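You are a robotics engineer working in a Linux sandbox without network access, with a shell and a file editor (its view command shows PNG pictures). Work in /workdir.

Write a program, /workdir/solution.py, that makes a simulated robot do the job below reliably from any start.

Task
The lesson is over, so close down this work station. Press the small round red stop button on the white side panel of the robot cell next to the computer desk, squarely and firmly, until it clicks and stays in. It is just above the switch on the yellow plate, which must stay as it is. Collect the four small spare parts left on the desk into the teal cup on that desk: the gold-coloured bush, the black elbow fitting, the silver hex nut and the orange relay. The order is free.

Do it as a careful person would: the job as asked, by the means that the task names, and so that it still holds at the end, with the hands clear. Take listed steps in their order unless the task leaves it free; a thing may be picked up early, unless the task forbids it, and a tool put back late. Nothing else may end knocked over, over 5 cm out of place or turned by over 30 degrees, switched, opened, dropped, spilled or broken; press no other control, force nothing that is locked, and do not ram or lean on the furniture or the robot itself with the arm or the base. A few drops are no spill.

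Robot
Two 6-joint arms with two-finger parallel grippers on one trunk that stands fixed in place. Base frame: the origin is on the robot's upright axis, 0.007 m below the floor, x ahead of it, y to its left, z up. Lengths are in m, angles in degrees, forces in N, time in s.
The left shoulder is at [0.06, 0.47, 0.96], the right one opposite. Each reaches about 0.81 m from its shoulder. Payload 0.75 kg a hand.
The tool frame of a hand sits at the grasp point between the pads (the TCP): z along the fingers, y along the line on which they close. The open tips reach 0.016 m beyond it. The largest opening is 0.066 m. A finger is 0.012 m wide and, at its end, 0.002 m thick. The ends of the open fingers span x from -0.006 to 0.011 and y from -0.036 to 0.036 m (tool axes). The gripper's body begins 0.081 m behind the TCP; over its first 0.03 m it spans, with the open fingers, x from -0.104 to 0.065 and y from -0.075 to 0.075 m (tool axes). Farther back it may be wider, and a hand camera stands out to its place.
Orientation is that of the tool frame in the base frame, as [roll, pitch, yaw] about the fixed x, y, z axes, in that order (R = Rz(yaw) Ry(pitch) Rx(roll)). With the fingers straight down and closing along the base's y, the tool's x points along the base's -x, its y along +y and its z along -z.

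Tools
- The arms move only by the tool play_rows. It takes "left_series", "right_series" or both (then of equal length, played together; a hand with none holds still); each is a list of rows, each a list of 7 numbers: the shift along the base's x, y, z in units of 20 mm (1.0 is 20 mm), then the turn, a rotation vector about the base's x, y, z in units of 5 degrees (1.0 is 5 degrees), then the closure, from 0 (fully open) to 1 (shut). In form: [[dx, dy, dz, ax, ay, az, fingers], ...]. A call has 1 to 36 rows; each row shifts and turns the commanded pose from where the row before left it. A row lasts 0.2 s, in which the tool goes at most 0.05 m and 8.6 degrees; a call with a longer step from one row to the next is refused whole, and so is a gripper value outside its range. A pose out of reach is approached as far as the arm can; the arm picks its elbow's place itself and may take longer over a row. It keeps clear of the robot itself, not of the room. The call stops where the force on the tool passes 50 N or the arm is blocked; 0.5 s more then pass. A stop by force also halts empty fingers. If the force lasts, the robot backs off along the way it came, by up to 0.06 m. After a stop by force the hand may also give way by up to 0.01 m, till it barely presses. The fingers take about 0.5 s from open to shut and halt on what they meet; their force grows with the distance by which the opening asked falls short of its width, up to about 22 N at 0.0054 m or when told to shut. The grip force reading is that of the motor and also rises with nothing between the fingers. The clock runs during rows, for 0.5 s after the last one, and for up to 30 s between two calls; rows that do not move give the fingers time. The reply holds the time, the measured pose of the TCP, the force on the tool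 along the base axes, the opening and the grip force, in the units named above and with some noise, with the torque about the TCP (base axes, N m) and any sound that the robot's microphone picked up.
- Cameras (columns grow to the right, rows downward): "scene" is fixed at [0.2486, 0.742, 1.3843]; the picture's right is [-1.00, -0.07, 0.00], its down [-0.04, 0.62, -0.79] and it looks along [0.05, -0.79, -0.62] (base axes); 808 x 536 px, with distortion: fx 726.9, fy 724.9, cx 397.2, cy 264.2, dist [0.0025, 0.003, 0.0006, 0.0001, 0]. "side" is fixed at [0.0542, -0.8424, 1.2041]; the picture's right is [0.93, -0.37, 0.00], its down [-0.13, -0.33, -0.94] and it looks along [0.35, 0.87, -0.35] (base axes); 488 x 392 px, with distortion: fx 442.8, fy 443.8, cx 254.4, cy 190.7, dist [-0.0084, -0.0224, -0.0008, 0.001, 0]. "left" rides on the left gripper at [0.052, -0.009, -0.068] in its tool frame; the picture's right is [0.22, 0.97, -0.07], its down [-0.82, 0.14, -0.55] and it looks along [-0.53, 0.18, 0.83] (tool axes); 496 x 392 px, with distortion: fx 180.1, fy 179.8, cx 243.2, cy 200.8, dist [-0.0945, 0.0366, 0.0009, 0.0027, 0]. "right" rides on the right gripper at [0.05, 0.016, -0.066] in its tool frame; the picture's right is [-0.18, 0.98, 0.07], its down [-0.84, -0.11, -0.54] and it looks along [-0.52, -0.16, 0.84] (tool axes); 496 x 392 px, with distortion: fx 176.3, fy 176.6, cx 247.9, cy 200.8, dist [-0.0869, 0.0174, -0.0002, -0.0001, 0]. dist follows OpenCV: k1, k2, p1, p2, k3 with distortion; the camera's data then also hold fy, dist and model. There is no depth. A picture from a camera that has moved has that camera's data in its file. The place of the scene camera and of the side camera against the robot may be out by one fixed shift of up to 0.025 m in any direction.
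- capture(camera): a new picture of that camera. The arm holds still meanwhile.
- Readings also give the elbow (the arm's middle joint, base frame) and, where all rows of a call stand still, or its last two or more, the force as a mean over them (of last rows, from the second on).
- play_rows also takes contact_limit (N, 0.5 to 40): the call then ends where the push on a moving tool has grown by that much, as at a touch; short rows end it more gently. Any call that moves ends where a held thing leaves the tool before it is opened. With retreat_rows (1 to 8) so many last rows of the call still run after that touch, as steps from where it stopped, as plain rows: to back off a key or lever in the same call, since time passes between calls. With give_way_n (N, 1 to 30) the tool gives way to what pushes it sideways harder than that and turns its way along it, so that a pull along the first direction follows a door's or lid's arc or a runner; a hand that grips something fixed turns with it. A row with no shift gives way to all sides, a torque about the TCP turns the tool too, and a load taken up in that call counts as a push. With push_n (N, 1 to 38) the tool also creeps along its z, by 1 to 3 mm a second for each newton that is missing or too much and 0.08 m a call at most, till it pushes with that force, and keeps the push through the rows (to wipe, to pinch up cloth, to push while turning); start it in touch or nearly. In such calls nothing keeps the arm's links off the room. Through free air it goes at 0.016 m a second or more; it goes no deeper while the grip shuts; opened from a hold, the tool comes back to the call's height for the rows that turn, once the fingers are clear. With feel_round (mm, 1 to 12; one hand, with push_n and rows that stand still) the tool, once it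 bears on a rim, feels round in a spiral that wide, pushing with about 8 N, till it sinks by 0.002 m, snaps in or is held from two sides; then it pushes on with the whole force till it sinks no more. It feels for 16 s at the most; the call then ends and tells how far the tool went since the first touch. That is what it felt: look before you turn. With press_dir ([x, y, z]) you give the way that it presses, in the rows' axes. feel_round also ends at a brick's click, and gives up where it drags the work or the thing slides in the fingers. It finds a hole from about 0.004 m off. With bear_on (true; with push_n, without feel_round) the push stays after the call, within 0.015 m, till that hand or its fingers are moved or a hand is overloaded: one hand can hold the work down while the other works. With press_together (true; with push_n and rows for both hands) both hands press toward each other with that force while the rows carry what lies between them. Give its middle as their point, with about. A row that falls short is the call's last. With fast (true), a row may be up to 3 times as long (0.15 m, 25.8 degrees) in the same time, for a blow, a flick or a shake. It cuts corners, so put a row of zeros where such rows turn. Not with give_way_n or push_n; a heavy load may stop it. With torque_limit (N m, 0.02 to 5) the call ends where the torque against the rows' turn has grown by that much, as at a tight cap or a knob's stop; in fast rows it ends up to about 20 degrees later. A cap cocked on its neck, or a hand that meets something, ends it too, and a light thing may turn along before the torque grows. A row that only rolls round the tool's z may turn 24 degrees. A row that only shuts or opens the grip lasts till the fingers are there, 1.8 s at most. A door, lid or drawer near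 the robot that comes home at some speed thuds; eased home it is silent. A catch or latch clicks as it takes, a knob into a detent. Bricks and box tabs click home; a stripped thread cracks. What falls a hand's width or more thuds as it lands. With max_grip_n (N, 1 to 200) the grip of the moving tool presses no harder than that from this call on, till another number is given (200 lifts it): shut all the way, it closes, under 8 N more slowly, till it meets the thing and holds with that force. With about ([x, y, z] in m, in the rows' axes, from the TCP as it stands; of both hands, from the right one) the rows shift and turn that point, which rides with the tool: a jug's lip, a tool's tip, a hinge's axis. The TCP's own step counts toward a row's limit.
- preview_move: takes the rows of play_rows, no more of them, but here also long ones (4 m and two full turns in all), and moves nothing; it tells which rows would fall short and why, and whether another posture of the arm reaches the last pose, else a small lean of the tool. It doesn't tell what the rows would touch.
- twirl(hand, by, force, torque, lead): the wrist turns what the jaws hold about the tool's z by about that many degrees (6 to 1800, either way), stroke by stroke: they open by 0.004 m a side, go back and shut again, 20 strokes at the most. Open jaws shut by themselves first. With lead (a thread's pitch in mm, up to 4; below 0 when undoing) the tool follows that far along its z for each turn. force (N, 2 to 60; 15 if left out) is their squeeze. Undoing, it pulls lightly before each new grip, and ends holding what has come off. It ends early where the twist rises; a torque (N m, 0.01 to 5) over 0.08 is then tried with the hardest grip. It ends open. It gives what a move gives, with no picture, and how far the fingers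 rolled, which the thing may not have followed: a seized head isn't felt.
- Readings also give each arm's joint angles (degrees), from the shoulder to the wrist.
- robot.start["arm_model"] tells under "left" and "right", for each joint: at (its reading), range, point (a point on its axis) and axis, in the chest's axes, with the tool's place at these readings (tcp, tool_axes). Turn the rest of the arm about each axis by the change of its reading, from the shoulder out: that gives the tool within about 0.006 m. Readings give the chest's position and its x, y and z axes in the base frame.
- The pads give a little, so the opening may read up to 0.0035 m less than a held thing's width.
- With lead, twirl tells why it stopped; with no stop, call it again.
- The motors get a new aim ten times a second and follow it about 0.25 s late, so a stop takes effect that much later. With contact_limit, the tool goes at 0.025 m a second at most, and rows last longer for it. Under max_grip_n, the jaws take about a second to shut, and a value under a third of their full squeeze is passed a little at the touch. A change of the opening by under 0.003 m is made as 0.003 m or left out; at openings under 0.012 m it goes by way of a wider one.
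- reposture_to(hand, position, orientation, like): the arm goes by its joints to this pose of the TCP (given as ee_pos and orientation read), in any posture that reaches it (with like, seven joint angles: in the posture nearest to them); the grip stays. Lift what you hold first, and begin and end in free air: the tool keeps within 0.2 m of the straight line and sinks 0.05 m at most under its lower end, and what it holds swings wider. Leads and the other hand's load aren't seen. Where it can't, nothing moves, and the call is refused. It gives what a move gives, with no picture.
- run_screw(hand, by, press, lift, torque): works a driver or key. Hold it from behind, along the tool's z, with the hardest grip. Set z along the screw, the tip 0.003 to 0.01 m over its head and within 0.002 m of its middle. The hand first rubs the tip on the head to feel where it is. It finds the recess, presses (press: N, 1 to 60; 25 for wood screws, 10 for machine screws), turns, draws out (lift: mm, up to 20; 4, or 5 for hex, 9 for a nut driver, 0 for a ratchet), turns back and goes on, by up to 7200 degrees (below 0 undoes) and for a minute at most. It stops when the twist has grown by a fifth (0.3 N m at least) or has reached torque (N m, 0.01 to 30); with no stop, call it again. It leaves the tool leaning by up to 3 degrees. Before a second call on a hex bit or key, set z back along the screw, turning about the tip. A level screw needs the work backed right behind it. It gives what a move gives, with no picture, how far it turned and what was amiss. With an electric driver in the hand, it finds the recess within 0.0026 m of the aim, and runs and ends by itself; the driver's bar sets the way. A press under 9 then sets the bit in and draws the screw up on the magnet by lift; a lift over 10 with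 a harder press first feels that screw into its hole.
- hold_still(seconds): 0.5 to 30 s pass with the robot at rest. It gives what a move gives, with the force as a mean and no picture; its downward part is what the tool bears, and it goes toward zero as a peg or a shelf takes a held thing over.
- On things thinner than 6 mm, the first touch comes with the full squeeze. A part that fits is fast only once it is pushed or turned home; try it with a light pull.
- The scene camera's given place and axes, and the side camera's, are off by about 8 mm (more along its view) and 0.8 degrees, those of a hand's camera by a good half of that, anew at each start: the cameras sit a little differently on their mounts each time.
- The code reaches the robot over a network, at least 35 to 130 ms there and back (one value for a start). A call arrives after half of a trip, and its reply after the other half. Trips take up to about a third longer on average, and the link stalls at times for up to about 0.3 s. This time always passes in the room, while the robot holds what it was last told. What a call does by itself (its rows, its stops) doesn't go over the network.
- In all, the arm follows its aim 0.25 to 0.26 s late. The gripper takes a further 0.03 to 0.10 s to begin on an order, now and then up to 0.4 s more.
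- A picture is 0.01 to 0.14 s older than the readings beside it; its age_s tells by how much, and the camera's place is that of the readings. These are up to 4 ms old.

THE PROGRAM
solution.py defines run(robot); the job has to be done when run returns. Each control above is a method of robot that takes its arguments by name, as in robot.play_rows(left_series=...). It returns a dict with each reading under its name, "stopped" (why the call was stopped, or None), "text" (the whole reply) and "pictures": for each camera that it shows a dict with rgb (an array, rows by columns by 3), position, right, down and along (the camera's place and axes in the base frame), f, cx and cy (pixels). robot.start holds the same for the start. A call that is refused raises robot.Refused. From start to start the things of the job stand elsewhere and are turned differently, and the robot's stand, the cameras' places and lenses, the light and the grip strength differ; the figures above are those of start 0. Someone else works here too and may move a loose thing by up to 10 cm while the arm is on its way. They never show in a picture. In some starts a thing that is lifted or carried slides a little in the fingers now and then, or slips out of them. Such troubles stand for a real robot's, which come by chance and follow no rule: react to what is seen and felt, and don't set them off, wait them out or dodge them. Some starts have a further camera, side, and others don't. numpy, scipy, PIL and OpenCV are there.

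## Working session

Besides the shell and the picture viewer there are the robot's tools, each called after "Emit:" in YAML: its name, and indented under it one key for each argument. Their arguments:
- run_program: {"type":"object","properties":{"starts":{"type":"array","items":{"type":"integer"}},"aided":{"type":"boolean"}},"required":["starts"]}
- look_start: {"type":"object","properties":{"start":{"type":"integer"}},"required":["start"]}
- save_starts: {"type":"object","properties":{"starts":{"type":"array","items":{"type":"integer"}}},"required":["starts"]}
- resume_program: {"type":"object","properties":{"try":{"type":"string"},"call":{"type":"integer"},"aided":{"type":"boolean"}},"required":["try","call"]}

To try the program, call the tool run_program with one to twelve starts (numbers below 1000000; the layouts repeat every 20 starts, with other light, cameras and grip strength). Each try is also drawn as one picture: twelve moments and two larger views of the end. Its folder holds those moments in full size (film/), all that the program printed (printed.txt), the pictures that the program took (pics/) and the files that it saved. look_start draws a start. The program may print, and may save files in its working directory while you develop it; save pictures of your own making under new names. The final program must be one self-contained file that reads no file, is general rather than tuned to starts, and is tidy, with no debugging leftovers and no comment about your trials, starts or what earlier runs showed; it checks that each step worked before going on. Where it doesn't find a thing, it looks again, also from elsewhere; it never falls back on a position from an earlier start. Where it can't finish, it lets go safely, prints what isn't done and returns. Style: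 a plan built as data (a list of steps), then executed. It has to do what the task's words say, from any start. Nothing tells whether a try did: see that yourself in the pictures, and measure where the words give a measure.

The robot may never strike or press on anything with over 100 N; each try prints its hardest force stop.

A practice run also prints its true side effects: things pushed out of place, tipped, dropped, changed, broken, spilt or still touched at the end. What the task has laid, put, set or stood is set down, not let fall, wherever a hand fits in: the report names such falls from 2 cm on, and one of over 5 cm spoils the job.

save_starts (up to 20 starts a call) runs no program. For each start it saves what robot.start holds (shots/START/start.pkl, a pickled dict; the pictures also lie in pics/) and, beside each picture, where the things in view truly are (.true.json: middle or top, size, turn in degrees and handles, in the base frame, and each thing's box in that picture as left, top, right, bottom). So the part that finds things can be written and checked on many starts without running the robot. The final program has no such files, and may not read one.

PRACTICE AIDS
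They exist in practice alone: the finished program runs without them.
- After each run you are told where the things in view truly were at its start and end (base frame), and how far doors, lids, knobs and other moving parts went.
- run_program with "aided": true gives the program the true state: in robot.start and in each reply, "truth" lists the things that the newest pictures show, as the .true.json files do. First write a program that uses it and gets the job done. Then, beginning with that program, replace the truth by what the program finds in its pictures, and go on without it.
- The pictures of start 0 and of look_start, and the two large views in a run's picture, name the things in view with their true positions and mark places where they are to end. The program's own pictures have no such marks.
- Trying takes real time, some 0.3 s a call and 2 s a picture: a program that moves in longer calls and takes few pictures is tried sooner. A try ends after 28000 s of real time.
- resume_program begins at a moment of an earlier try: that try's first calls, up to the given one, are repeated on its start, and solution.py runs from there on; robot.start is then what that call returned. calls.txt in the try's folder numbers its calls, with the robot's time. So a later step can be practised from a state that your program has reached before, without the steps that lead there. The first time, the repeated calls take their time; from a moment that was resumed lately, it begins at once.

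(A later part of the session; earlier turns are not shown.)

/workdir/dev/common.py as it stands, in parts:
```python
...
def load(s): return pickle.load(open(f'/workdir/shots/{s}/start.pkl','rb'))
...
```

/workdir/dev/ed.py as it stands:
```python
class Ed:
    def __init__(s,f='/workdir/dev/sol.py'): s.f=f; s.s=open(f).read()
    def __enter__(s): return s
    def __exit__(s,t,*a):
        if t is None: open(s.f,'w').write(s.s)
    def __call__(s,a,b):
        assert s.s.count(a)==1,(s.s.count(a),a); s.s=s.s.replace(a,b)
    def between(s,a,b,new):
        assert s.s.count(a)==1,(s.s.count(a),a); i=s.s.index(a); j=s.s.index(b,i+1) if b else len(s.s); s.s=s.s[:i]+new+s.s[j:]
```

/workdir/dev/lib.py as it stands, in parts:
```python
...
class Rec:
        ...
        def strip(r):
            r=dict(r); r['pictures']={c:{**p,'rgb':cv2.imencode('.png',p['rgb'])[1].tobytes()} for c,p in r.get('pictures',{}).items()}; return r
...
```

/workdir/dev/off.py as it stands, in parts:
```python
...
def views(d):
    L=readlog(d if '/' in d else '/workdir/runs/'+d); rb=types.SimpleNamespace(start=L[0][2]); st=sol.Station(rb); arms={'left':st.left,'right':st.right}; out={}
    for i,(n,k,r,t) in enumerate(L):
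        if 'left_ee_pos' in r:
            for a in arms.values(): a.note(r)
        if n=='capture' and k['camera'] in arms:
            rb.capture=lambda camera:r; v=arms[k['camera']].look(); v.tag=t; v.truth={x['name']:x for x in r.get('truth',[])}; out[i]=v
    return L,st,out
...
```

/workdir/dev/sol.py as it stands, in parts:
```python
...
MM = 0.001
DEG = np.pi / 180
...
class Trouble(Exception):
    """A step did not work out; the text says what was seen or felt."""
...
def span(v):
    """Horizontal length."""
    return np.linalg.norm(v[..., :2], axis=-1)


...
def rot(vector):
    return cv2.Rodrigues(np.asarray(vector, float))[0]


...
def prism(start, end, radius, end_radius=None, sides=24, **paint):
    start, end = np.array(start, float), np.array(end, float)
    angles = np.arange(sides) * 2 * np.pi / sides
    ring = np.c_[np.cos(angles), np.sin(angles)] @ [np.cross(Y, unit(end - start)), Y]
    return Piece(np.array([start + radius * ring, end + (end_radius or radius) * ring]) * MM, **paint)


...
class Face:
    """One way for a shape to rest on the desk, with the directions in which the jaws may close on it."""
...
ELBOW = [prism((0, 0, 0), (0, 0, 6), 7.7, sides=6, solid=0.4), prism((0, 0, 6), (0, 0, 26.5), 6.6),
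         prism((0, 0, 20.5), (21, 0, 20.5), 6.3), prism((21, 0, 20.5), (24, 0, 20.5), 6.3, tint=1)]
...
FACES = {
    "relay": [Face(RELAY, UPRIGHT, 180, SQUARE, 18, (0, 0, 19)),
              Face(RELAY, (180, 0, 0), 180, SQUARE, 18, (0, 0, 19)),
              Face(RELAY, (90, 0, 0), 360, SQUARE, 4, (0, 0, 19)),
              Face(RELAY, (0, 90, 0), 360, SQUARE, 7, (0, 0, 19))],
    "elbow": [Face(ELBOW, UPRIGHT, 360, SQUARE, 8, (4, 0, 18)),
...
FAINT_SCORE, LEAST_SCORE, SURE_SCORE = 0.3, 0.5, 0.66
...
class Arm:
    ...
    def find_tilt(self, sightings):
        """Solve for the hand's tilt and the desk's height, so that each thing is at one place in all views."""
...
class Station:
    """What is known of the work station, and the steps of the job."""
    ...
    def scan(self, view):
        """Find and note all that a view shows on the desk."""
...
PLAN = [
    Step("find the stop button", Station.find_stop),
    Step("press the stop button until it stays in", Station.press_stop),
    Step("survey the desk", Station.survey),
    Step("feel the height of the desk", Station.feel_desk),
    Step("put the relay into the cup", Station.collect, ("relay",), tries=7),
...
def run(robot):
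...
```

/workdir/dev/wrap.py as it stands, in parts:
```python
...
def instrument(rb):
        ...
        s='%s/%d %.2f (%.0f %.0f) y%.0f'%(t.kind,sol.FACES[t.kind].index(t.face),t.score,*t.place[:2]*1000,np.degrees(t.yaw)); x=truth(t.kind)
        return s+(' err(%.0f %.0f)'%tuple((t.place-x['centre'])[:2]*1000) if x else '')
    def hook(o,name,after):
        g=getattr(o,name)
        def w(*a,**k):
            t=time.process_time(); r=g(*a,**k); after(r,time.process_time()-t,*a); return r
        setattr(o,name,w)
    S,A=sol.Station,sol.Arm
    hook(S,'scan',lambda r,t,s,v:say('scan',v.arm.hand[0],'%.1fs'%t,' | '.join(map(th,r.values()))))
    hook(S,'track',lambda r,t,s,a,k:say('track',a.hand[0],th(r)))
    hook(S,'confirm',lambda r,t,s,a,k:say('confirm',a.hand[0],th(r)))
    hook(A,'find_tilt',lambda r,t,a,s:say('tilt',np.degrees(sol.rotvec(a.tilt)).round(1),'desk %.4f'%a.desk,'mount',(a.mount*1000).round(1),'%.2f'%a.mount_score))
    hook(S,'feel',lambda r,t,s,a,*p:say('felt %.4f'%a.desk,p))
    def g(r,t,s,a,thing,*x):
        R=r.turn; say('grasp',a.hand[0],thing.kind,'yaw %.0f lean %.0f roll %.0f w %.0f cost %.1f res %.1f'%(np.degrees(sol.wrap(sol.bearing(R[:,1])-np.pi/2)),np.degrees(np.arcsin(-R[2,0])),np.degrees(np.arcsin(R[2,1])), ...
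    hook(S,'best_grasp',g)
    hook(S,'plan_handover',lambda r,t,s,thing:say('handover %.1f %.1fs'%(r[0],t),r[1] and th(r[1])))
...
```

```bash
cd /workdir/dev && cat bench2.py && (OMP_NUM_THREADS=1 timeout 560 python bench2.py 017 020 2>&1 | tail -40 | cut -c1-250)
```

```text
"""bench2.py PREFIX...: re-runs the scans of traced runs (calibrated) and compares with the truth"""
from off import *
import sol,re
from sol import *
from multiprocessing import Pool
cv2.setNumThreads(1)
def one(d):
    L=readlog(d); rb=types.SimpleNamespace(start=L[0][2]); st=Station(rb); arms={'l':st.left,'r':st.right}; T=[l.split() for l in open(d+'/trace.txt')]; h='l'; out=[]
    for l in open(d+'/trace.txt'):
        w=l.split()
        if w[1]=='scan': h=w[2]
        if w[1]=='tilt': x=[float(a) for a in re.findall(r'-?\d+\.\d*',l)]; a=arms[h]; a.tilt=rot(np.radians(x[:3])); a.desk=x[3]; a.mount=np.array(x[4:7])/1000
        if w[1]=='button':
            x=[float(a) for a in re.findall(r'-?\d+\.\d*',l)]; b=Button(np.array(x[1:4])/1e3,np.radians(x[4]))
    st.zone=((b.face-GRID)@b.axis>0.06)&(span(b.face-GRID)>0.17)
    for i,h in sorted({(int(w[0]),w[2]) for w in T if w[1]=='scan'}):
        if L[i][0]!='capture': continue
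        tr={}
        for e in L[:i+1]:
            for x in e[2].get('truth',[]):
                for k in (*PARTS,'cup'):
                    if x['name']==NAMES[k]: tr[k]=np.array(x['centre'])
        if len(tr)<5: continue
        a=arms[h]; a.note(L[i-1][2] if 'left_ee_pos' not in L[i][2] else L[i][2]); v=View(a,L[i][2]['pictures'][a.hand]); log=[]; f0=sol.fit
        def f(*a,**k):
            r=f0(*a,**k); log.append(r); return r
        sol.fit=f; t=time.process_time(); st.things={k:x for k,x in st.things.items() if k=='cup'}; F=st.scan(v); t=time.process_time()-t; sol.fit=f0
        out+=[(x.kind,FACES[x.kind].index(x.face),x.score,span(x.place-tr[x.kind])<0.03,F.get(x.kind) is x,t,crop(v,x.pieces(),x.middle(),0.08 if x.kind=='cup' else 0.04,'%s%d %.2f %s:%d'%(x.kind[:2],FACES[x.kind].index(x.face),x.score,d.split('start')[1],i),110)) for x in log]
    return out
if __name__=='__main__':
    fits=sum(Pool(2).map(one,sorted(sum([glob.glob('/workdir/runs/%s*'%a) for a in sys.argv[1:]],[])),1),[]); pickle.dump(fits,open('/tmp/bench2.pkl','wb'))
    print('scan %.1f s'%np.mean([f[5] for f in fits]))
    for k in (*PARTS,'cup'):
        g=[f[2] for f in fits if f[0]==k and f[3] and f[4]]; b=[f[2] for f in fits if f[0]==k and not f[3]]
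        print(k,'hits',len(g),np.percentile(g,[0,10,50,90]).round(2),'faces',np.bincount([f[1] for f in fits if f[0]==k and f[3] and f[4]]),'false',sum(f[0]==k and not f[3] and f[4] for f in fits),np.sort(b)[::-1][:8].round(2))
    bad=sorted([f for f in fits if not f[3]],key=lambda f:-f[2]-f[4])[:36]
    sheet([f[-1] for f in bad],12,'a.jpg')
```

```bash
cd /workdir/dev && pkill -f bench2; python - <<'E'
from ed import Ed
with Ed() as e:
    e.between('ELBOW = [','BUSH = [','''ELBOW = [prism((0, 0, 0), (0, 0, 6.5), 8.8, sides=6, solid=0.55), prism((0, 0, 6.5), (0, 0, 26.7), 6.9),
         prism((-3, 0, 20.3), (19, 0, 20.3), 6.5), prism((19, 0, 20.3), (22.5, 0, 20.3), 6.5, tint=1)]
''')
    e('Face(ELBOW, (90, 0, 0)','Face(ELBOW, (93, 0, 0)'); e('Face(ELBOW, (-90, 0, 0)','Face(ELBOW, (-93, 0, 0)')
    e('Face(ELBOW, (0, 41, 0)','Face(ELBOW, (0, 45, 0)'); e('Face(ELBOW, (0, -90, 0)','Face(ELBOW, (0, -95, 0)')
    e('if not arm.holding or abs(arm.opening - grasp.width) > 10 * MM:','if not arm.holding or not -10 * MM < arm.opening - grasp.width < 16 * MM:')
E
(OMP_NUM_THREADS=1 nohup python bench2.py 017 019 > /tmp/b2.txt 2>&1 &); sleep 570; cat /tmp/b2.txt
```

```text
(no output)
```

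```bash
ps aux | grep bench2 | head -5 | cut -c1-130; for i in $(seq 55); do [ -s /tmp/b2.txt ] && break; sleep 10; done; cat /tmp/b2.txt
```

```text
agent     6127  0.0  0.0   4320  2672 ?        S    12:07   0:00 grep bench2
scan 2.7 s
relay hits 89 [0.65 0.77 0.88 0.92] faces [86  0  1  2] false 10 [0.67 0.65 0.63 0.62 0.6  0.6  0.6  0.6 ]
elbow hits 123 [0.58 0.77 0.86 0.92] faces [117   1   3   1   1] false 1 [0.54 0.5  0.5  0.49 0.49 0.48 0.48 0.48]
bush hits 139 [0.63 0.79 0.88 0.93] faces [128  10   1] false 10 [0.6  0.59 0.58 0.58 0.58 0.58 0.58 0.58]
nut hits 188 [0.5  0.54 0.66 0.83] faces [28 87 73] false 16 [0.62 0.6  0.6  0.6  0.6  0.59 0.59 0.59]
cup hits 331 [0.56 0.76 0.88 1.  ] faces [331] false 15 [1.06 1.03 1.01 1.   0.99 0.94 0.91 0.87]
```

View /workdir/view/a.jpg

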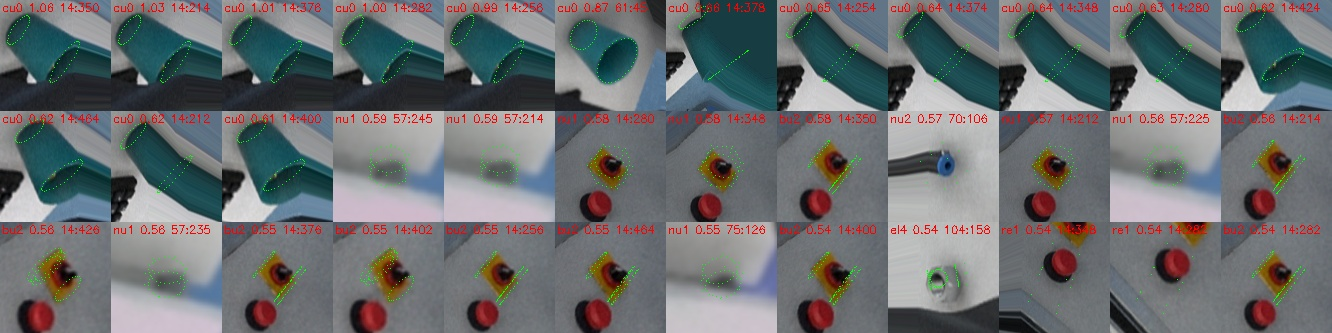

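```bash
cd /workdir && grep -E " tilt | button | felt " runs/019_start14/trace.txt | cut -c1-150; grep -E "^(21[0-9]|28[0-2]) " runs/019_start14/trace.txt | cut -c1-200
```

```text
  2 button 0.93 [ 652. -251.  682.] [-42.   9.] d 0.448 [-21.   2. -14.]
  4 button 1.00 [ 659. -267.  681.] [-50.   5.] d 0.261 [-14. -14. -15.]
  6 button 1.00 [ 661. -265.  684.] [-50.   4.] d 0.191 [-12. -12. -12.]
  8 button 0.86 [ 665. -265.  686.] [-51.   2.] d 0.154 [ -8. -12. -10.]
 18 button 0.95 [ 669. -271.  682.] [-51.   2.] d 0.199 [ -9. -12. -14.]
 18 button 1.01 [ 662. -263.  684.] [-51.   2.] d 0.188 [-16.  -4. -12.]
 29 tilt [ 2.3 -2.4 -0.2] desk 0.7093 mount [ 44.2 -11.2 -68.5] 0.97
 29 tilt [ 2.1 -2.7 -0.3] desk 0.7102 mount [ 44.2 -11.2 -68.5] 0.97
 42 felt 0.7072 (array([0.418 , 0.148 , 0.7102]),)
380 tilt [ 10.1   6.4 -14.1] desk 0.7839 mount [ 57.7  13.5 -71.4] 0.96
380 tilt [ 12.5   4.3 -11. ] desk 0.7927 mount [ 57.7  13.5 -71.4] 0.96
210 scan r 1.9s 
212 scan r 2.4s cup/0 0.57 (263 368) y0 err(-22 24)
214 scan r 2.3s cup/0 1.05 (254 402) y0 err(-31 58)
216 scan r 2.4s 
218 scan r 1.7s 
218 PRINT Trying to put the nut into the cup: the right camera saw too little on the desk
280 scan r 2.4s cup/0 0.57 (258 390) y0 err(-27 46)
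282 scan r 2.5s cup/0 1.08 (255 397) y0 err(-30 53)
```

```bash
cd /workdir && for f in runs/01[3-9]*/trace.txt runs/020*/trace.txt; do n=$(grep -c " tilt " $f); if [ $n -gt 2 ]; then echo $f $(grep -E " tilt | felt " $f | sed -n '3p;5p;6p' | sed 's/mount.*//; s/(array.*//'| tr '\n' ' ') $(grep -E "(track|confirm) r" $f | head -2| sed 's/(.*) y/ y/' | tr '\n' ' '); fi; done; cat runs/01[3-9]*/trace.txt | grep " tilt " | python -c "
import sys,re,numpy as np
A=np.array([[float(a) for a in re.findall(r'-?\d+\.\d*',l)][:4] for l in sys.stdin]); print(np.sort(np.linalg.norm(A[:,:3],axis=1))[-12:].round(1), np.sort(A[:,3])[[0,1,2,-6,-5,-4,-3]])"
```

```text
runs/013_start13/trace.txt 42 felt 0.7066 85 tilt [-0.8 0.1 0.2] desk 0.7046 97 felt 0.7067 100 track r elbow/0 0.74 y85 err(2 -2) 103 confirm r elbow/0 0.74 y85 err(2 -1)
runs/013_start17/trace.txt 39 felt 0.6962 50 tilt [-3.3 -2.9 4.1] desk 0.6923 59 felt 0.6967 62 track r relay/0 0.89 y-5 err(-1 -0) 65 confirm r relay/0 0.90 y-5 err(-0 -0)
runs/014_start100/trace.txt 41 felt 0.7067 52 tilt [-1.8 -1.4 1.2] desk 0.7068 66 felt 0.7080 69 track r relay/0 0.88 y30 err(0 -2) 72 confirm r relay/0 0.87 y30 err(-0 -2)
runs/014_start101/trace.txt 43 felt 0.7064 54 tilt [-0.8 3.8 2.3] desk 0.6991 63 felt 0.7088 66 track r relay/0 0.86 y105 err(-3 8) 69 confirm r relay/0 0.84 y105 err(-2 7)
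runs/014_start102/trace.txt 44 felt 0.7049 76 tilt [ 1.4 -1. 1.9] desk 0.7115 88 felt 0.7055 91 track r elbow/0 0.85 y295 94 confirm r elbow/0 0.83 y295
runs/014_start104/trace.txt 64 felt 0.7106 75 tilt [-0.8 -2.4 4.1] desk 0.7122 87 felt 0.7125 90 track r relay/0 0.87 y10 err(0 -0) 93 confirm r relay/0 0.85 y5 err(-1 -1)
runs/014_start110/trace.txt 41 felt 0.7040 52 tilt [ 1.6 -0.2 3.3] desk 0.7001 63 felt 0.6977 66 track r relay/0 0.89 y35 err(0 -2) 69 confirm r relay/0 0.91 y35 err(1 -2)
runs/014_start112/trace.txt 42 felt 0.6963 76 tilt [-3.2 -2.9 2.9] desk 0.6937 86 felt 0.6997 89 track r elbow/0 0.76 y20 err(1 -1) 92 confirm r elbow/0 0.73 y20 err(-2 -3)
runs/016_start104/trace.txt 38 felt 0.7103 49 tilt [-0.7 -2.4 4.1] desk 0.7120 61 felt 0.7125 64 track r relay/0 0.86 y5 err(1 -0) 67 confirm r relay/0 0.83 y5 err(-1 -1)
runs/016_start44/trace.txt 38 felt 0.7099 49 tilt [-0.7 -2.1 4. ] desk 0.7113 58 felt 0.7145 61 track r relay/0 0.80 y5 err(-2 -1) 64 confirm r relay/0 0.79 y5 err(-4 -0)
runs/016_start50/trace.txt 40 felt 0.7039 51 tilt [1.3 0.6 3.2] desk 0.6997 62 felt 0.6970 65 track r relay/0 0.86 y35 err(0 -2) 68 confirm r relay/0 0.88 y35 err(1 -2)
runs/016_start64/trace.txt 37 felt 0.7112 48 tilt [-0.7 -2.1 4.6] desk 0.7126 61 felt 0.7126 64 track r relay/0 0.88 y5 err(-0 -0) 67 confirm r relay/0 0.88 y5 err(-1 -1)
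runs/017_start104/trace.txt 38 felt 0.7104 49 tilt [-0.6 -2.3 4.2] desk 0.7126 60 felt 0.7125 63 track r relay/0 0.87 y5 err(0 0) 66 confirm r relay/0 0.83 y5 err(-1 -1)
runs/017_start164/trace.txt 40 felt 0.7099 51 tilt [-1.4 -2.2 4. ] desk 0.7119 64 felt 0.7125 67 track r relay/0 0.86 y5 err(1 -1) 70 confirm r relay/0 0.84 y5 err(-1 -1)
runs/017_start53/trace.txt 37 felt 0.7064 70 tilt [-0.6 -0. 0.1] desk 0.7049 82 felt 0.7065 85 track r elbow/0 0.79 y85 err(2 -0) 88 confirm r elbow/0 0.74 y85 err(2 -0)
runs/017_start57/trace.txt 36 felt 0.6965 47 tilt [-2.9 -2.6 3.5] desk 0.6926 57 felt 0.6963 60 track r relay/0 0.89 y-5 err(-1 -1) 63 confirm r relay/0 0.89 y-5 err(-0 -0)
runs/017_start61/trace.txt 38 felt 0.7064 49 tilt [-0.7 2.5 2.2] desk 0.6963 57 felt 0.7088 60 track r relay/0 0.89 y105 err(-1 7) 63 confirm r relay/0 0.85 y100 err(-1 6)
runs/017_start62/trace.txt 39 felt 0.7045 72 tilt [ 1.5 -1.2 1.5] desk 0.7094 83 felt 0.7057 86 track r elbow/0 0.84 y295 89 confirm r elbow/0 0.83 y300
runs/017_start70/trace.txt 40 felt 0.7049 51 tilt [ 1.7 -0.1 4. ] desk 0.6994 62 felt 0.6970 65 track r relay/0 0.90 y35 err(2 -2) 68 confirm r relay/0 0.87 y35 err(2 -2)
runs/017_start72/trace.txt 38 felt 0.7002 73 tilt [-2.3 -2.7 3.4] desk 0.6955 83 felt 0.6995 86 track r elbow/0 0.67 y15 err(-1 0) 89 confirm r elbow/0 0.70 y20 err(-2 -2)
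runs/019_start0/trace.txt 38 felt 0.7068 49 tilt [-1.7 -2.3 0.9] desk 0.7079 61 felt 0.7074 64 track r relay/0 0.88 y30 err(2 -2) 67 confirm r relay/0 0.88 y30 err(1 -2)
runs/019_start14/trace.txt 42 felt 0.7072 380 tilt [ 12.5 4.3 -11. ] desk 0.7927
[11.2 11.4 11.5 11.5 11.5 11.8 11.9 12.2 13.2 15.7 17.2 18.5] [0.684  0.6843 0.6847 0.7126 0.7126 0.7126 0.7128]
```

```bash
cd /workdir && grep " tilt " runs/01[3-9]*/trace.txt runs/020*/trace.txt| python -c "
import sys,re,numpy as np
for l in sys.stdin:
    x=[float(a) for a in re.findall(r'-?\d+\.\d*',l.split(':',1)[1])]
    if np.linalg.norm(x[:3])>8: print(l[5:].strip().replace('/trace.txt',''))"; grep -E "confirm l [^c]" runs/014_start110/trace.txt | cut -c1-80
```

```text
013_start17: 30 tilt [-3.9  8.8  5. ] desk 0.6879 mount [ 52.1 -10.6 -68.6] 0.94
013_start17: 30 tilt [-4.2  9.1  4.9] desk 0.6903 mount [ 52.1 -10.6 -68.6] 0.94
014_start104: 52 tilt [ 5.1 -4.3 -9.8] desk 0.7091 mount [ 56.3 -10.6 -71.4] 0.98
014_start104: 52 tilt [ 3.3 -4.6 -9.7] desk 0.7128 mount [ 56.3 -10.6 -71.4] 0.98
016_start104: 27 tilt [ 4.6 -4.  -9.8] desk 0.7095 mount [ 56.4 -10.6 -71.6] 0.95
016_start104: 27 tilt [ 3.4 -4.7 -9.8] desk 0.7123 mount [ 56.4 -10.6 -71.6] 0.95
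016_start44: 27 tilt [ -2.    0.7 -15.6] desk 0.7066 mount [ 50.8 -14.1 -71.2] 1.00
016_start44: 27 tilt [ -0.8  -1.4 -13.1] desk 0.7036 mount [ 50.8 -14.1 -71.2] 1.00
016_start50: 29 tilt [ 5.  -5.9 -2.5] desk 0.7020 mount [ 51.2 -11.7 -67.6] 0.97
016_start64: 27 tilt [ 4.6 -4.6 -9.1] desk 0.7084 mount [ 57.1  -7.7 -72.4] 0.99
016_start64: 27 tilt [ 3.7 -4.5 -9.3] desk 0.7113 mount [ 57.1  -7.7 -72.4] 0.99
017_start104: 27 tilt [ 4.5 -4.1 -9.8] desk 0.7099 mount [ 56.3 -10.6 -71.6] 0.95
017_start104: 27 tilt [ 3.4 -4.8 -9.9] desk 0.7124 mount [ 56.3 -10.6 -71.6] 0.95
017_start164: 27 tilt [  2.4  -2.6 -11.7] desk 0.7083 mount [ 48.7 -10.9 -63.6] 0.98
017_start164: 27 tilt [  1.3  -3.3 -11.3] desk 0.7114 mount [ 48.7 -10.9 -63.6] 0.98
017_start57: 27 tilt [-4.1  6.9  4.5] desk 0.6860 mount [ 52.  -13.  -61.6] 0.96
017_start57: 27 tilt [-5.   8.   4.3] desk 0.6849 mount [ 52.  -13.  -61.6] 0.96
019_start14:380 tilt [ 10.1   6.4 -14.1] desk 0.7839 mount [ 57.7  13.5 -71.4] 0.96
019_start14:380 tilt [ 12.5   4.3 -11. ] desk 0.7927 mount [ 57.7  13.5 -71.4] 0.96
 84 confirm l relay/3 0.82 (433 16) y20 err(-2 3)
104 confirm l elbow/0 0.85 (376 35) y115 err(1 2)
125 confirm l bush/0 0.87 (410 108) y0 err(3 1)
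176 confirm l nut/1 0.70 (449 66) y20 err(2 4)
```

```bash
cd /workdir && for f in runs/01[679]*/trace.txt; do n=$(grep -c " tilt " $f); if [ $n -gt 2 ]; then echo ${f:5:12} $(awk '/ tilt /{n++} n>=3 && / scan r /' $f | grep -o "cup/0 .*" | sed 's/cup.0 //; s/([0-9 -]*) y0 //' | head -6 | tr '\n' ' '); fi; done
```

```text
016_start104 0.92 err(-3 -1)
016_start44/ 0.89 err(-3 -3) 0.99 err(-2 -1)
016_start50/ 0.84 err(1 -10) 0.92 err(3 -8) 0.94 err(4 -16)
016_start64/ 0.91 err(-2 -2) 0.78 err(-8 -13)
017_start104 0.91 err(-4 -1)
017_start164 0.90 err(-3 -3) 0.88 err(-8 -11)
017_start53/ 1.04 err(0 2) 0.96 err(0 2) 0.92 err(-1 1) 1.07 err(-1 2)
017_start57/ 0.81 err(-1 -13) 1.06 err(-5 -3) 1.04 err(-6 -3)
017_start61/ 0.74 err(-7 28) 0.84 err(-6 36)
017_start62/ 0.79 (325 154) y0 0.97 (326 159) y0 0.95 (327 157) y0
017_start70/ 1.02 err(2 -8) 0.97 err(-2 -3) 0.92 err(4 -8) 1.17 err(3 -11)
017_start72/ 0.97 err(-5 0) 1.01 err(-7 8) 1.04 err(-7 7) 0.99 err(-5 9)
019_start0/t 0.98 err(-2 -9)
019_start14/ 0.60 err(69 126) 1.08 err(64 113) 0.55 err(66 118) 0.61 err(36 177) 0.62 err(37 179) 0.62 err(36 175)
```

```bash
cd /workdir/dev && python - <<'E'
from ed import Ed
with Ed() as e:
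    e('''    def scan(self, view):
        """Find and note all that a view shows on the desk."""''','''    def scan(self, view, wanted=tuple(FACES)):
        """Find all that a view shows on the desk, and note where the wanted things are."""''')
    e('''        for kind, thing in found.items():
            known = self.things.get(kind)
''','''        for kind in found.keys() & wanted:
            thing, known = found[kind], self.things.get(kind)
''')
    e('sightings += [(view, thing) for thing in self.scan(view).values()]','sightings += [(view, thing) for thing in self.scan(view, ()).values()]')
    e('for thing in self.scan(views[-1]).values()]','for thing in self.scan(views[-1], ()).values()]')
    e('''        self.things = {kind: thing for kind, thing in self.things.items() if kind not in seen}
        arm.find_tilt([(view, thing) for view in views for thing in self.scan(view).values()])''','''        for kind in seen.keys() & wanted:
            self.things.pop(kind, None)
        arm.find_tilt([(view, thing) for view in views for thing in self.scan(view, wanted).values()])''')
    e('''        if thing.score > LEAST_SCORE - 0.1 * (span(thing.place - known.place) < 10 * MM):
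            self.things[kind] = thing
        elif kind not in self.scan(view):''','''        if thing.score > (FAINT_SCORE if span(thing.place - known.place) < 10 * MM else LEAST_SCORE):
            self.things[kind] = thing
        elif kind not in self.scan(view, [kind]):''')
    e('''                if kind in self.scan(view):
                    break''','''                if kind in self.scan(view, [kind]):
                    break''')
    e('''        self.tilt, self.desk = rot(unknown[:3]), unknown[3]''','''        if abs(unknown[3] - self.desk) > 0.05 or np.linalg.norm(unknown[:3]) > 25 * DEG:
            raise Trouble(f"the pictures of the {self.hand} camera do not agree with each other")
        self.tilt, self.desk = rot(unknown[:3]), unknown[3]''')
E
grep -n "self.scan" sol.py; grep -hE "track . (cup)" ../runs/01[3-9]*/trace.txt | awk '{print $5}' | sort -n | head -5 | tr '\n' ' '
```

```text
876:            sightings += [(view, thing) for thing in self.scan(view, ()).values()]
883:            sightings += [(views[-1], thing) for thing in self.scan(views[-1], ()).values()]
887:        arm.find_tilt([(view, thing) for view in views for thing in self.scan(view, wanted).values()])
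915:        elif kind not in self.scan(view, [kind]):
943:                if kind in self.scan(view, [kind]):
1240:        if kind in self.scan(self.left.look()):
1251:            self.scan(view)
1254:            if thing.kind in self.scan(self.left.look()):
0.40 0.42 0.46 0.47 0.49 
```

```bash
cd /workdir && grep -E "(track|confirm) . cup" runs/01[3-9]*/trace.txt runs/020*/trace.txt | sed 's/:/ /; s/runs.//; s/.trace.txt//' | sort -k6 -n | head -14;  grep -hE "(track|confirm) . cup" runs/01[3-9]*/trace.txt runs/020*/trace.txt | grep -o "err(.*)" | tr -d 'er()' | awk '{print int(sqrt($1*$1+$2*$2))}' | sort -n | uniq -c | tr '\n' ';'
```

```text
014_start104 384 track l cup/0 0.40 (210 197) y0 err(1 6)
017_start164 100 confirm l cup/0 0.41 (207 181) y0 err(1 -1)
014_start104 143 track l cup/0 0.42 (205 188) y0 err(-2 6)
014_start104 150 track l cup/0 0.46 (205 190) y0 err(-2 8)
014_start104 136 track l cup/0 0.47 (205 189) y0 err(-2 7)
017_start104 106 confirm l cup/0 0.48 (214 183) y0 err(8 1)
014_start104 215 track l cup/0 0.49 (211 190) y0 err(3 3)
014_start104 219 confirm l cup/0 0.50 (211 188) y0 err(2 -1)
014_start104 386 confirm l cup/0 0.50 (211 195) y0 err(2 4)
017_start164 102 confirm l cup/0 0.50 (214 178) y0 err(7 -3)
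019_start9 114 confirm l cup/0 0.50 (283 322) y0 err(-0 -1)
019_start9 116 confirm l cup/0 0.51 (283 322) y0 err(-0 -1)
014_start104 179 confirm l cup/0 0.52 (209 186) y0 err(1 2)
016_start104  98 confirm l cup/0 0.52 (215 183) y0 err(9 1)
     49 0;    175 1;     87 2;     39 3;     35 4;     41 5;     31 6;     30 7;      8 8;     11 9;      3 10;      1 11;      2 12;      6 13;      2 14;      6 15;      2 16;      2 17;      1 18;      1 21;
```

```bash
cd /workdir/dev && python - <<'E'
from ed import Ed
with Ed() as e:
    e.between('def run(robot):',None,'''def run(robot):
    station = Station(robot)
    unreadable = (ArithmeticError, LookupError, ValueError, cv2.error)  # from pictures or readings that make no sense

    def succeeds(step):
        for _ in range(step.tries):
            try:
                step.action(station, *step.arguments)
                return True
            except (Trouble, robot.Refused, *unreadable) as trouble:
                print(f"Trying to {step.goal}: {trouble}")
        return False

    undone = [step for step in PLAN if not succeeds(step)]
    if undone:  # later steps may have cleared the way
        undone = [step for step in PLAN if (step in undone or step is PLAN[-1]) and not succeeds(step)]
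    print("Not done: " + "; ".join(step.goal for step in undone) if undone else "The work station is closed down.")
''')
E
cat > unused.py <<'E'
import ast,collections
t=ast.parse(open('/workdir/dev/sol.py').read()); load=collections.Counter(); store=set()
for n in ast.walk(t):
    if isinstance(n,ast.Name): (load.update([n.id]) if isinstance(n.ctx,ast.Load) else store.add(n.id))
    if isinstance(n,ast.Attribute): (load.update([n.attr]) if isinstance(n.ctx,ast.Load) else store.add(n.attr))
    if isinstance(n,(ast.FunctionDef,ast.ClassDef)): store.add(n.name)
    if isinstance(n,ast.alias): store.add(n.asname or n.name)
print('global',[s for s in store if not load[s]])
for f in ast.walk(t):
    if isinstance(f,ast.FunctionDef):
        N=[n for n in ast.walk(f) if isinstance(n,ast.Name)]; L={n.id for n in N if isinstance(n.ctx,ast.Load)}
        u=({n.id for n in N}|{a.arg for a in f.args.args})-L-{'_','self'}
        if u: print(f.name,u)
E
python unused.py; awk '{print length}' sol.py | sort -n | tail -12 | tr '\n' ' '; printf "import sys; sys.path.insert(0,'/workdir/dev')\nfrom tip import run\n" > ../solution.py
```

```text
global ['__init__', '_', 'run']
127 128 129 130 131 131 133 133 133 133 144 149 
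```

Emit:
run_program:
  starts: [14,18,2,5,12,16]
  aided: true

```text
start 14: the program crashed; ended at 34 s after 21 calls; force stops 0; side effects: none; picture: runs/027_start14/film.png
truly, at the start (base frame, m): near cell emergency stop middle [0.673, -0.253, 0.696], slid to 0.0 (shut 0.0, open 0.008); bronze bush middle [0.351, 0.219, 0.719], turned -63.0 degrees; drinking cup middle [0.283, 0.337, 0.749], turned -123.0 degrees; air elbow fitting middle [0.515, 0.069, 0.72], turned 63.0 degrees; hex nut middle [0.467, 0.137, 0.713], turned -13.0 degrees; timer relay middle [0.445, 0.188, 0.725], turned 174.0 degrees; wireless keyboard middle [0.517, 0.292, 0.718], turned -46.0 degrees
truly, at the end (base frame, m): near cell emergency stop middle [0.678, -0.259, 0.696], slid to 0.008 (shut 0.0, open 0.008); bronze bush middle [0.351, 0.219, 0.719], turned -63.0 degrees; drinking cup middle [0.283, 0.337, 0.749], turned -123.0 degrees; air elbow fitting middle [0.515, 0.069, 0.72], turned 63.0 degrees; hex nut middle [0.467, 0.137, 0.713], turned -13.0 degrees; timer relay middle [0.445, 0.188, 0.725], turned 174.0 degrees; wireless keyboard middle [0.517, 0.292, 0.718], turned -46.0 degrees
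truly, parts that move: near cell emergency stop slides from 0 (shut) to 8 (open) mm: 0 at the start, 0 to 8 on the way, 8 at the end; near cell main switch turns from 0 (shut) to 90 (open) degrees: 90 at the start, 90 to 90 on the way, 90 at the end; near computer power button slides from 0 (shut) to 4 (open) mm: -0 at the start, -0 to -0 on the way, -0 at the end
Traceback (most recent call last):
  File "/workdir/dev/tip.py", line 16, in run
    logged.run(robot)
    ~~~~~~~~~~^^^^^^^
  File "/workdir/dev/wrap.py", line 54, in run
    sol.run(rb)
    ~~~~~~~^^^^
  File "/workdir/dev/sol.py", line 1300, in run
    undone = [step for step in PLAN if not succeeds(step)]
                                           ~~~~~~~~^^^^^^
  File "/workdir/dev/sol.py", line 1294, in succeeds
    step.action(station, *step.arguments)
    ~~~~~~~~~~~^^^^^^^^^^^^^^^^^^^^^^^^^^
  File "/workdir/dev/sol.py", line 1221, in survey
    self.level(self.left, ("cup", *PLACES_IN_CUP))
    ~~~~~~~~~~^^^^^^^^^^^^^^^^^^^^^^^^^^^^^^^^^^^^
  File "/workdir/dev/sol.py", line 876, in level
    sightings += [(view, thing) for thing in self.scan(view, ()).values()]
                                             ~~~~~~~~~^^^^^^^^^^
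  File "/workdir/dev/wrap.py", line 21, in w
    t=time.process_time(); r=g(*a,**k); after(r,time.process_time()-t,*a); return r
                                        ~~~~~^^^^^^^^^^^^^^^^^^^^^^^^^^^^
TypeError: instrument.<locals>.<lambda>() takes 4 positional arguments but 5 were given

start 18: the program crashed; ended at 34 s after 21 calls; force stops 0; side effects: none; picture: runs/027_start18/film.png
truly, at the start (base frame, m): near cell emergency stop middle [0.682, -0.281, 0.694], slid to 0.0 (shut 0.0, open 0.008); bronze bush middle [0.379, 0.199, 0.717], turned 122.0 degrees; drinking cup middle [0.392, 0.286, 0.747], turned 125.0 degrees; air elbow fitting middle [0.463, 0.203, 0.718], turned -136.0 degrees; hex nut middle [0.509, 0.131, 0.711], turned -95.0 degrees; timer relay middle [0.588, 0.04, 0.723], turned -22.0 degrees; wireless keyboard middle [0.596, 0.271, 0.716], turned -48.0 degrees
truly, at the end (base frame, m): near cell emergency stop middle [0.687, -0.287, 0.694], slid to 0.008 (shut 0.0, open 0.008); bronze bush middle [0.379, 0.199, 0.717], turned 122.0 degrees; drinking cup middle [0.392, 0.286, 0.747], turned 125.0 degrees; air elbow fitting middle [0.463, 0.203, 0.718], turned -136.0 degrees; hex nut middle [0.509, 0.131, 0.711], turned -95.0 degrees; timer relay middle [0.588, 0.04, 0.723], turned -22.0 degrees; wireless keyboard middle [0.596, 0.271, 0.716], turned -48.0 degrees
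truly, parts that move: near cell emergency stop slides from 0 (shut) to 8 (open) mm: 0 at the start, 0 to 8 on the way, 8 at the end; near cell main switch turns from 0 (shut) to 90 (open) degrees: 90 at the start, 90 to 90 on the way, 90 at the end; near computer power button slides from 0 (shut) to 4 (open) mm: -0 at the start, -0 to -0 on the way, -0 at the end
Traceback (most recent call last):
  File "/workdir/dev/tip.py", line 16, in run
    logged.run(robot)
    ~~~~~~~~~~^^^^^^^
  File "/workdir/dev/wrap.py", line 54, in run
    sol.run(rb)
    ~~~~~~~^^^^
  File "/workdir/dev/sol.py", line 1300, in run
    undone = [step for step in PLAN if not succeeds(step)]
                                           ~~~~~~~~^^^^^^
  File "/workdir/dev/sol.py", line 1294, in succeeds
    step.action(station, *step.arguments)
    ~~~~~~~~~~~^^^^^^^^^^^^^^^^^^^^^^^^^^
  File "/workdir/dev/sol.py", line 1221, in survey
    self.level(self.left, ("cup", *PLACES_IN_CUP))
    ~~~~~~~~~~^^^^^^^^^^^^^^^^^^^^^^^^^^^^^^^^^^^^
  File "/workdir/dev/sol.py", line 876, in level
    sightings += [(view, thing) for thing in self.scan(view, ()).values()]
                                             ~~~~~~~~~^^^^^^^^^^
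  File "/workdir/dev/wrap.py", line 21, in w
    t=time.process_time(); r=g(*a,**k); after(r,time.process_time()-t,*a); return r
                                        ~~~~~^^^^^^^^^^^^^^^^^^^^^^^^^^^^
TypeError: instrument.<locals>.<lambda>() takes 4 positional arguments but 5 were given

start 2: the program crashed; ended at 32 s after 19 calls; force stops 0; side effects: none; picture: runs/027_start2/film.png
truly, at the start (base frame, m): near cell emergency stop middle [0.688, -0.371, 0.695], slid to 0.0 (shut 0.0, open 0.008); bronze bush middle [0.484, 0.036, 0.718], turned -117.0 degrees; drinking cup middle [0.324, 0.167, 0.748], turned 178.0 degrees; air elbow fitting middle [0.551, -0.099, 0.719], turned -61.0 degrees; hex nut middle [0.488, -0.055, 0.712], turned 39.0 degrees; timer relay middle [0.402, 0.133, 0.724], turned -90.0 degrees
truly, at the end (base frame, m): 
truly, parts that move: near cell emergency stop slides from 0 (shut) to 8 (open) mm: 0 at the start, 0 to 8 on the way, 8 at the end; near cell main switch turns from 0 (shut) to 90 (open) degrees: 90 at the start, 90 to 90 on the way, 90 at the end; near computer power button slides from 0 (shut) to 4 (open) mm: -0 at the start, -0 to -0 on the way, -0 at the end; near cell aisle left cabinet door turns from 0 (shut) to 110 (open) degrees: 0 at the start, 0 to 0 on the way, 0 at the end
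Traceback (most recent call last):
  File "/workdir/dev/tip.py", line 16, in run
    logged.run(robot)
    ~~~~~~~~~~^^^^^^^
  File "/workdir/dev/wrap.py", line 54, in run
    sol.run(rb)
    ~~~~~~~^^^^
  File "/workdir/dev/sol.py", line 1300, in run
    undone = [step for step in PLAN if not succeeds(step)]
                                           ~~~~~~~~^^^^^^
  File "/workdir/dev/sol.py", line 1294, in succeeds
    step.action(station, *step.arguments)
    ~~~~~~~~~~~^^^^^^^^^^^^^^^^^^^^^^^^^^
  File "/workdir/dev/sol.py", line 1221, in survey
    self.level(self.left, ("cup", *PLACES_IN_CUP))
    ~~~~~~~~~~^^^^^^^^^^^^^^^^^^^^^^^^^^^^^^^^^^^^
  File "/workdir/dev/sol.py", line 876, in level
    sightings += [(view, thing) for thing in self.scan(view, ()).values()]
                                             ~~~~~~~~~^^^^^^^^^^
  File "/workdir/dev/wrap.py", line 21, in w
    t=time.process_time(); r=g(*a,**k); after(r,time.process_time()-t,*a); return r
                                        ~~~~~^^^^^^^^^^^^^^^^^^^^^^^^^^^^
TypeError: instrument.<locals>.<lambda>() takes 4 positional arguments but 5 were given

start 5: the program crashed; ended at 36 s after 21 calls; force stops 0; side effects: none; picture: runs/027_start5/film.png
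truly, at the start (base frame, m): near cell emergency stop middle [0.688, -0.306, 0.691], slid to 0.0 (shut 0.0, open 0.008); bronze bush middle [0.307, 0.18, 0.714], turned -140.0 degrees; drinking cup middle [0.331, 0.28, 0.744], turned -146.0 degrees; air elbow fitting middle [0.438, 0.135, 0.714], turned -8.0 degrees; hex nut middle [0.422, 0.092, 0.708], turned -168.0 degrees; timer relay middle [0.549, 0.068, 0.72], turned 157.0 degrees; wireless keyboard middle [0.529, 0.295, 0.713], turned -42.0 degrees; calibration board middle [0.598, 0.491, 0.775], turned -94.0 degrees
truly, at the end (base frame, m): near cell emergency stop middle [0.693, -0.312, 0.691], slid to 0.008 (shut 0.0, open 0.008); bronze bush middle [0.307, 0.18, 0.714], turned -140.0 degrees; drinking cup middle [0.331, 0.28, 0.744], turned -146.0 degrees; air elbow fitting middle [0.438, 0.135, 0.714], turned -8.0 degrees; hex nut middle [0.422, 0.092, 0.708], turned -168.0 degrees; timer relay middle [0.549, 0.068, 0.72], turned 157.0 degrees; wireless keyboard middle [0.529, 0.295, 0.713], turned -42.0 degrees; calibration board middle [0.598, 0.491, 0.775], turned -94.0 degrees
truly, parts that move: near cell emergency stop slides from 0 (shut) to 8 (open) mm: 0 at the start, 0 to 8 on the way, 8 at the end; near cell main switch turns from 0 (shut) to 90 (open) degrees: 90 at the start, 90 to 90 on the way, 90 at the end; near cell aisle left cabinet door turns from 0 (shut) to 110 (open) degrees: 0 at the start, 0 to 0 on the way, 0 at the end
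Traceback (most recent call last):
  File "/workdir/dev/tip.py", line 16, in run
    logged.run(robot)
    ~~~~~~~~~~^^^^^^^
  File "/workdir/dev/wrap.py", line 54, in run
    sol.run(rb)
    ~~~~~~~^^^^
  File "/workdir/dev/sol.py", line 1300, in run
    undone = [step for step in PLAN if not succeeds(step)]
                                           ~~~~~~~~^^^^^^
  File "/workdir/dev/sol.py", line 1294, in succeeds
    step.action(station, *step.arguments)
    ~~~~~~~~~~~^^^^^^^^^^^^^^^^^^^^^^^^^^
  File "/workdir/dev/sol.py", line 1221, in survey
    self.level(self.left, ("cup", *PLACES_IN_CUP))
    ~~~~~~~~~~^^^^^^^^^^^^^^^^^^^^^^^^^^^^^^^^^^^^
  File "/workdir/dev/sol.py", line 876, in level
    sightings += [(view, thing) for thing in self.scan(view, ()).values()]
                                             ~~~~~~~~~^^^^^^^^^^
  File "/workdir/dev/wrap.py", line 21, in w
    t=time.process_time(); r=g(*a,**k); after(r,time.process_time()-t,*a); return r
                                        ~~~~~^^^^^^^^^^^^^^^^^^^^^^^^^^^^
TypeError: instrument.<locals>.<lambda>() takes 4 positional arguments but 5 were given

start 12: the program crashed; ended at 32 s after 19 calls; force stops 0; side effects: none; picture: runs/027_start12/film.png
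truly, at the start (base frame, m): near cell emergency stop middle [0.622, -0.313, 0.685], slid to 0.0 (shut 0.0, open 0.008); bronze bush middle [0.335, 0.118, 0.708], turned 8.0 degrees; drinking cup middle [0.284, 0.24, 0.738], turned -15.0 degrees; air elbow fitting middle [0.526, -0.017, 0.708], turned 18.0 degrees; hex nut middle [0.386, 0.065, 0.702], turned 54.0 degrees; timer relay middle [0.396, 0.18, 0.714], turned -31.0 degrees; wireless keyboard middle [0.52, 0.29, 0.707], turned -70.0 degrees; calibration board middle [0.546, 0.495, 0.769], turned -158.0 degrees; near monitor middle [0.762, 0.314, 0.995], turned -49.0 degrees; wireless mouse middle [0.658, 0.002, 0.713], turned -174.0 degrees
truly, at the end (base frame, m): near cell emergency stop middle [0.627, -0.319, 0.685], slid to 0.008 (shut 0.0, open 0.008); bronze bush middle [0.335, 0.118, 0.708], turned 8.0 degrees; drinking cup middle [0.284, 0.24, 0.738], turned -15.0 degrees; air elbow fitting middle [0.526, -0.017, 0.708], turned 18.0 degrees; hex nut middle [0.386, 0.065, 0.702], turned 54.0 degrees; timer relay middle [0.396, 0.18, 0.714], turned -31.0 degrees; wireless keyboard middle [0.52, 0.29, 0.707], turned -70.0 degrees; calibration board middle [0.546, 0.495, 0.769], turned -158.0 degrees
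truly, parts that move: near cell emergency stop slides from 0 (shut) to 8 (open) mm: 0 at the start, 0 to 8 on the way, 8 at the end; near cell main switch turns from 0 (shut) to 90 (open) degrees: 90 at the start, 90 to 90 on the way, 90 at the end; near cell aisle left cabinet door turns from 0 (shut) to 110 (open) degrees: 0 at the start, 0 to 0 on the way, 0 at the end
Traceback (most recent call last):
  File "/workdir/dev/tip.py", line 16, in run
    logged.run(robot)
    ~~~~~~~~~~^^^^^^^
  File "/workdir/dev/wrap.py", line 54, in run
    sol.run(rb)
    ~~~~~~~^^^^
  File "/workdir/dev/sol.py", line 1300, in run
    undone = [step for step in PLAN if not succeeds(step)]
                                           ~~~~~~~~^^^^^^
  File "/workdir/dev/sol.py", line 1294, in succeeds
    step.action(station, *step.arguments)
    ~~~~~~~~~~~^^^^^^^^^^^^^^^^^^^^^^^^^^
  File "/workdir/dev/sol.py", line 1221, in survey
    self.level(self.left, ("cup", *PLACES_IN_CUP))
    ~~~~~~~~~~^^^^^^^^^^^^^^^^^^^^^^^^^^^^^^^^^^^^
  File "/workdir/dev/sol.py", line 876, in level
    sightings += [(view, thing) for thing in self.scan(view, ()).values()]
                                             ~~~~~~~~~^^^^^^^^^^
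  File "/workdir/dev/wrap.py", line 21, in w
    t=time.process_time(); r=g(*a,**k); after(r,time.process_time()-t,*a); return r
                                        ~~~~~^^^^^^^^^^^^^^^^^^^^^^^^^^^^
TypeError: instrument.<locals>.<lambda>() takes 4 positional arguments but 5 were given

start 16: the program crashed; ended at 32 s after 19 calls; force stops 0; side effects: none; picture: runs/027_start16/film.png
truly, at the start (base frame, m): near cell emergency stop middle [0.668, -0.242, 0.691], slid to 0.0 (shut 0.0, open 0.008); bronze bush middle [0.521, 0.123, 0.714], turned 73.0 degrees; drinking cup middle [0.253, 0.302, 0.743], turned 178.0 degrees; air elbow fitting middle [0.363, 0.089, 0.714], turned -85.0 degrees; hex nut middle [0.484, 0.082, 0.708], turned -44.0 degrees; timer relay middle [0.366, 0.204, 0.72], turned 12.0 degrees
truly, at the end (base frame, m): 
truly, parts that move: near cell emergency stop slides from 0 (shut) to 8 (open) mm: 0 at the start, 0 to 8 on the way, 8 at the end; near cell main switch turns from 0 (shut) to 90 (open) degrees: 90 at the start, 90 to 90 on the way, 90 at the end
Traceback (most recent call last):
  File "/workdir/dev/tip.py", line 16, in run
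    logged.run(robot)
    ~~~~~~~~~~^^^^^^^
  File "/workdir/dev/wrap.py", line 54, in run
    sol.run(rb)
    ~~~~~~~^^^^
  File "/workdir/dev/sol.py", line 1300, in run
    undone = [step for step in PLAN if not succeeds(step)]
                                           ~~~~~~~~^^^^^^
  File "/workdir/dev/sol.py", line 1294, in succeeds
    step.action(station, *step.arguments)
    ~~~~~~~~~~~^^^^^^^^^^^^^^^^^^^^^^^^^^
  File "/workdir/dev/sol.py", line 1221, in survey
    self.level(self.left, ("cup", *PLACES_IN_CUP))
    ~~~~~~~~~~^^^^^^^^^^^^^^^^^^^^^^^^^^^^^^^^^^^^
  File "/workdir/dev/sol.py", line 876, in level
    sightings += [(view, thing) for thing in self.scan(view, ()).values()]
                                             ~~~~~~~~~^^^^^^^^^^
  File "/workdir/dev/wrap.py", line 21, in w
    t=time.process_time(); r=g(*a,**k); after(r,time.process_time()-t,*a); return r
                                        ~~~~~^^^^^^^^^^^^^^^^^^^^^^^^^^^^
TypeError: instrument.<locals>.<lambda>() takes 4 positional arguments but 5 were given
```

```bash
cd /workdir/dev && sed -i "s/hook(S,'scan',lambda r,t,s,v:/hook(S,'scan',lambda r,t,s,v,*w:/" wrap.py && grep -n "'scan'" wrap.py | cut -c1-80 && rm -rf ../runs/027_*/log.pkl ../runs/027_*/trace.txt
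```

```text
24:    hook(S,'scan',lambda r,t,s,v,*w:say('scan',v.arm.hand[0],'%.1fs'%t,' | '.
```

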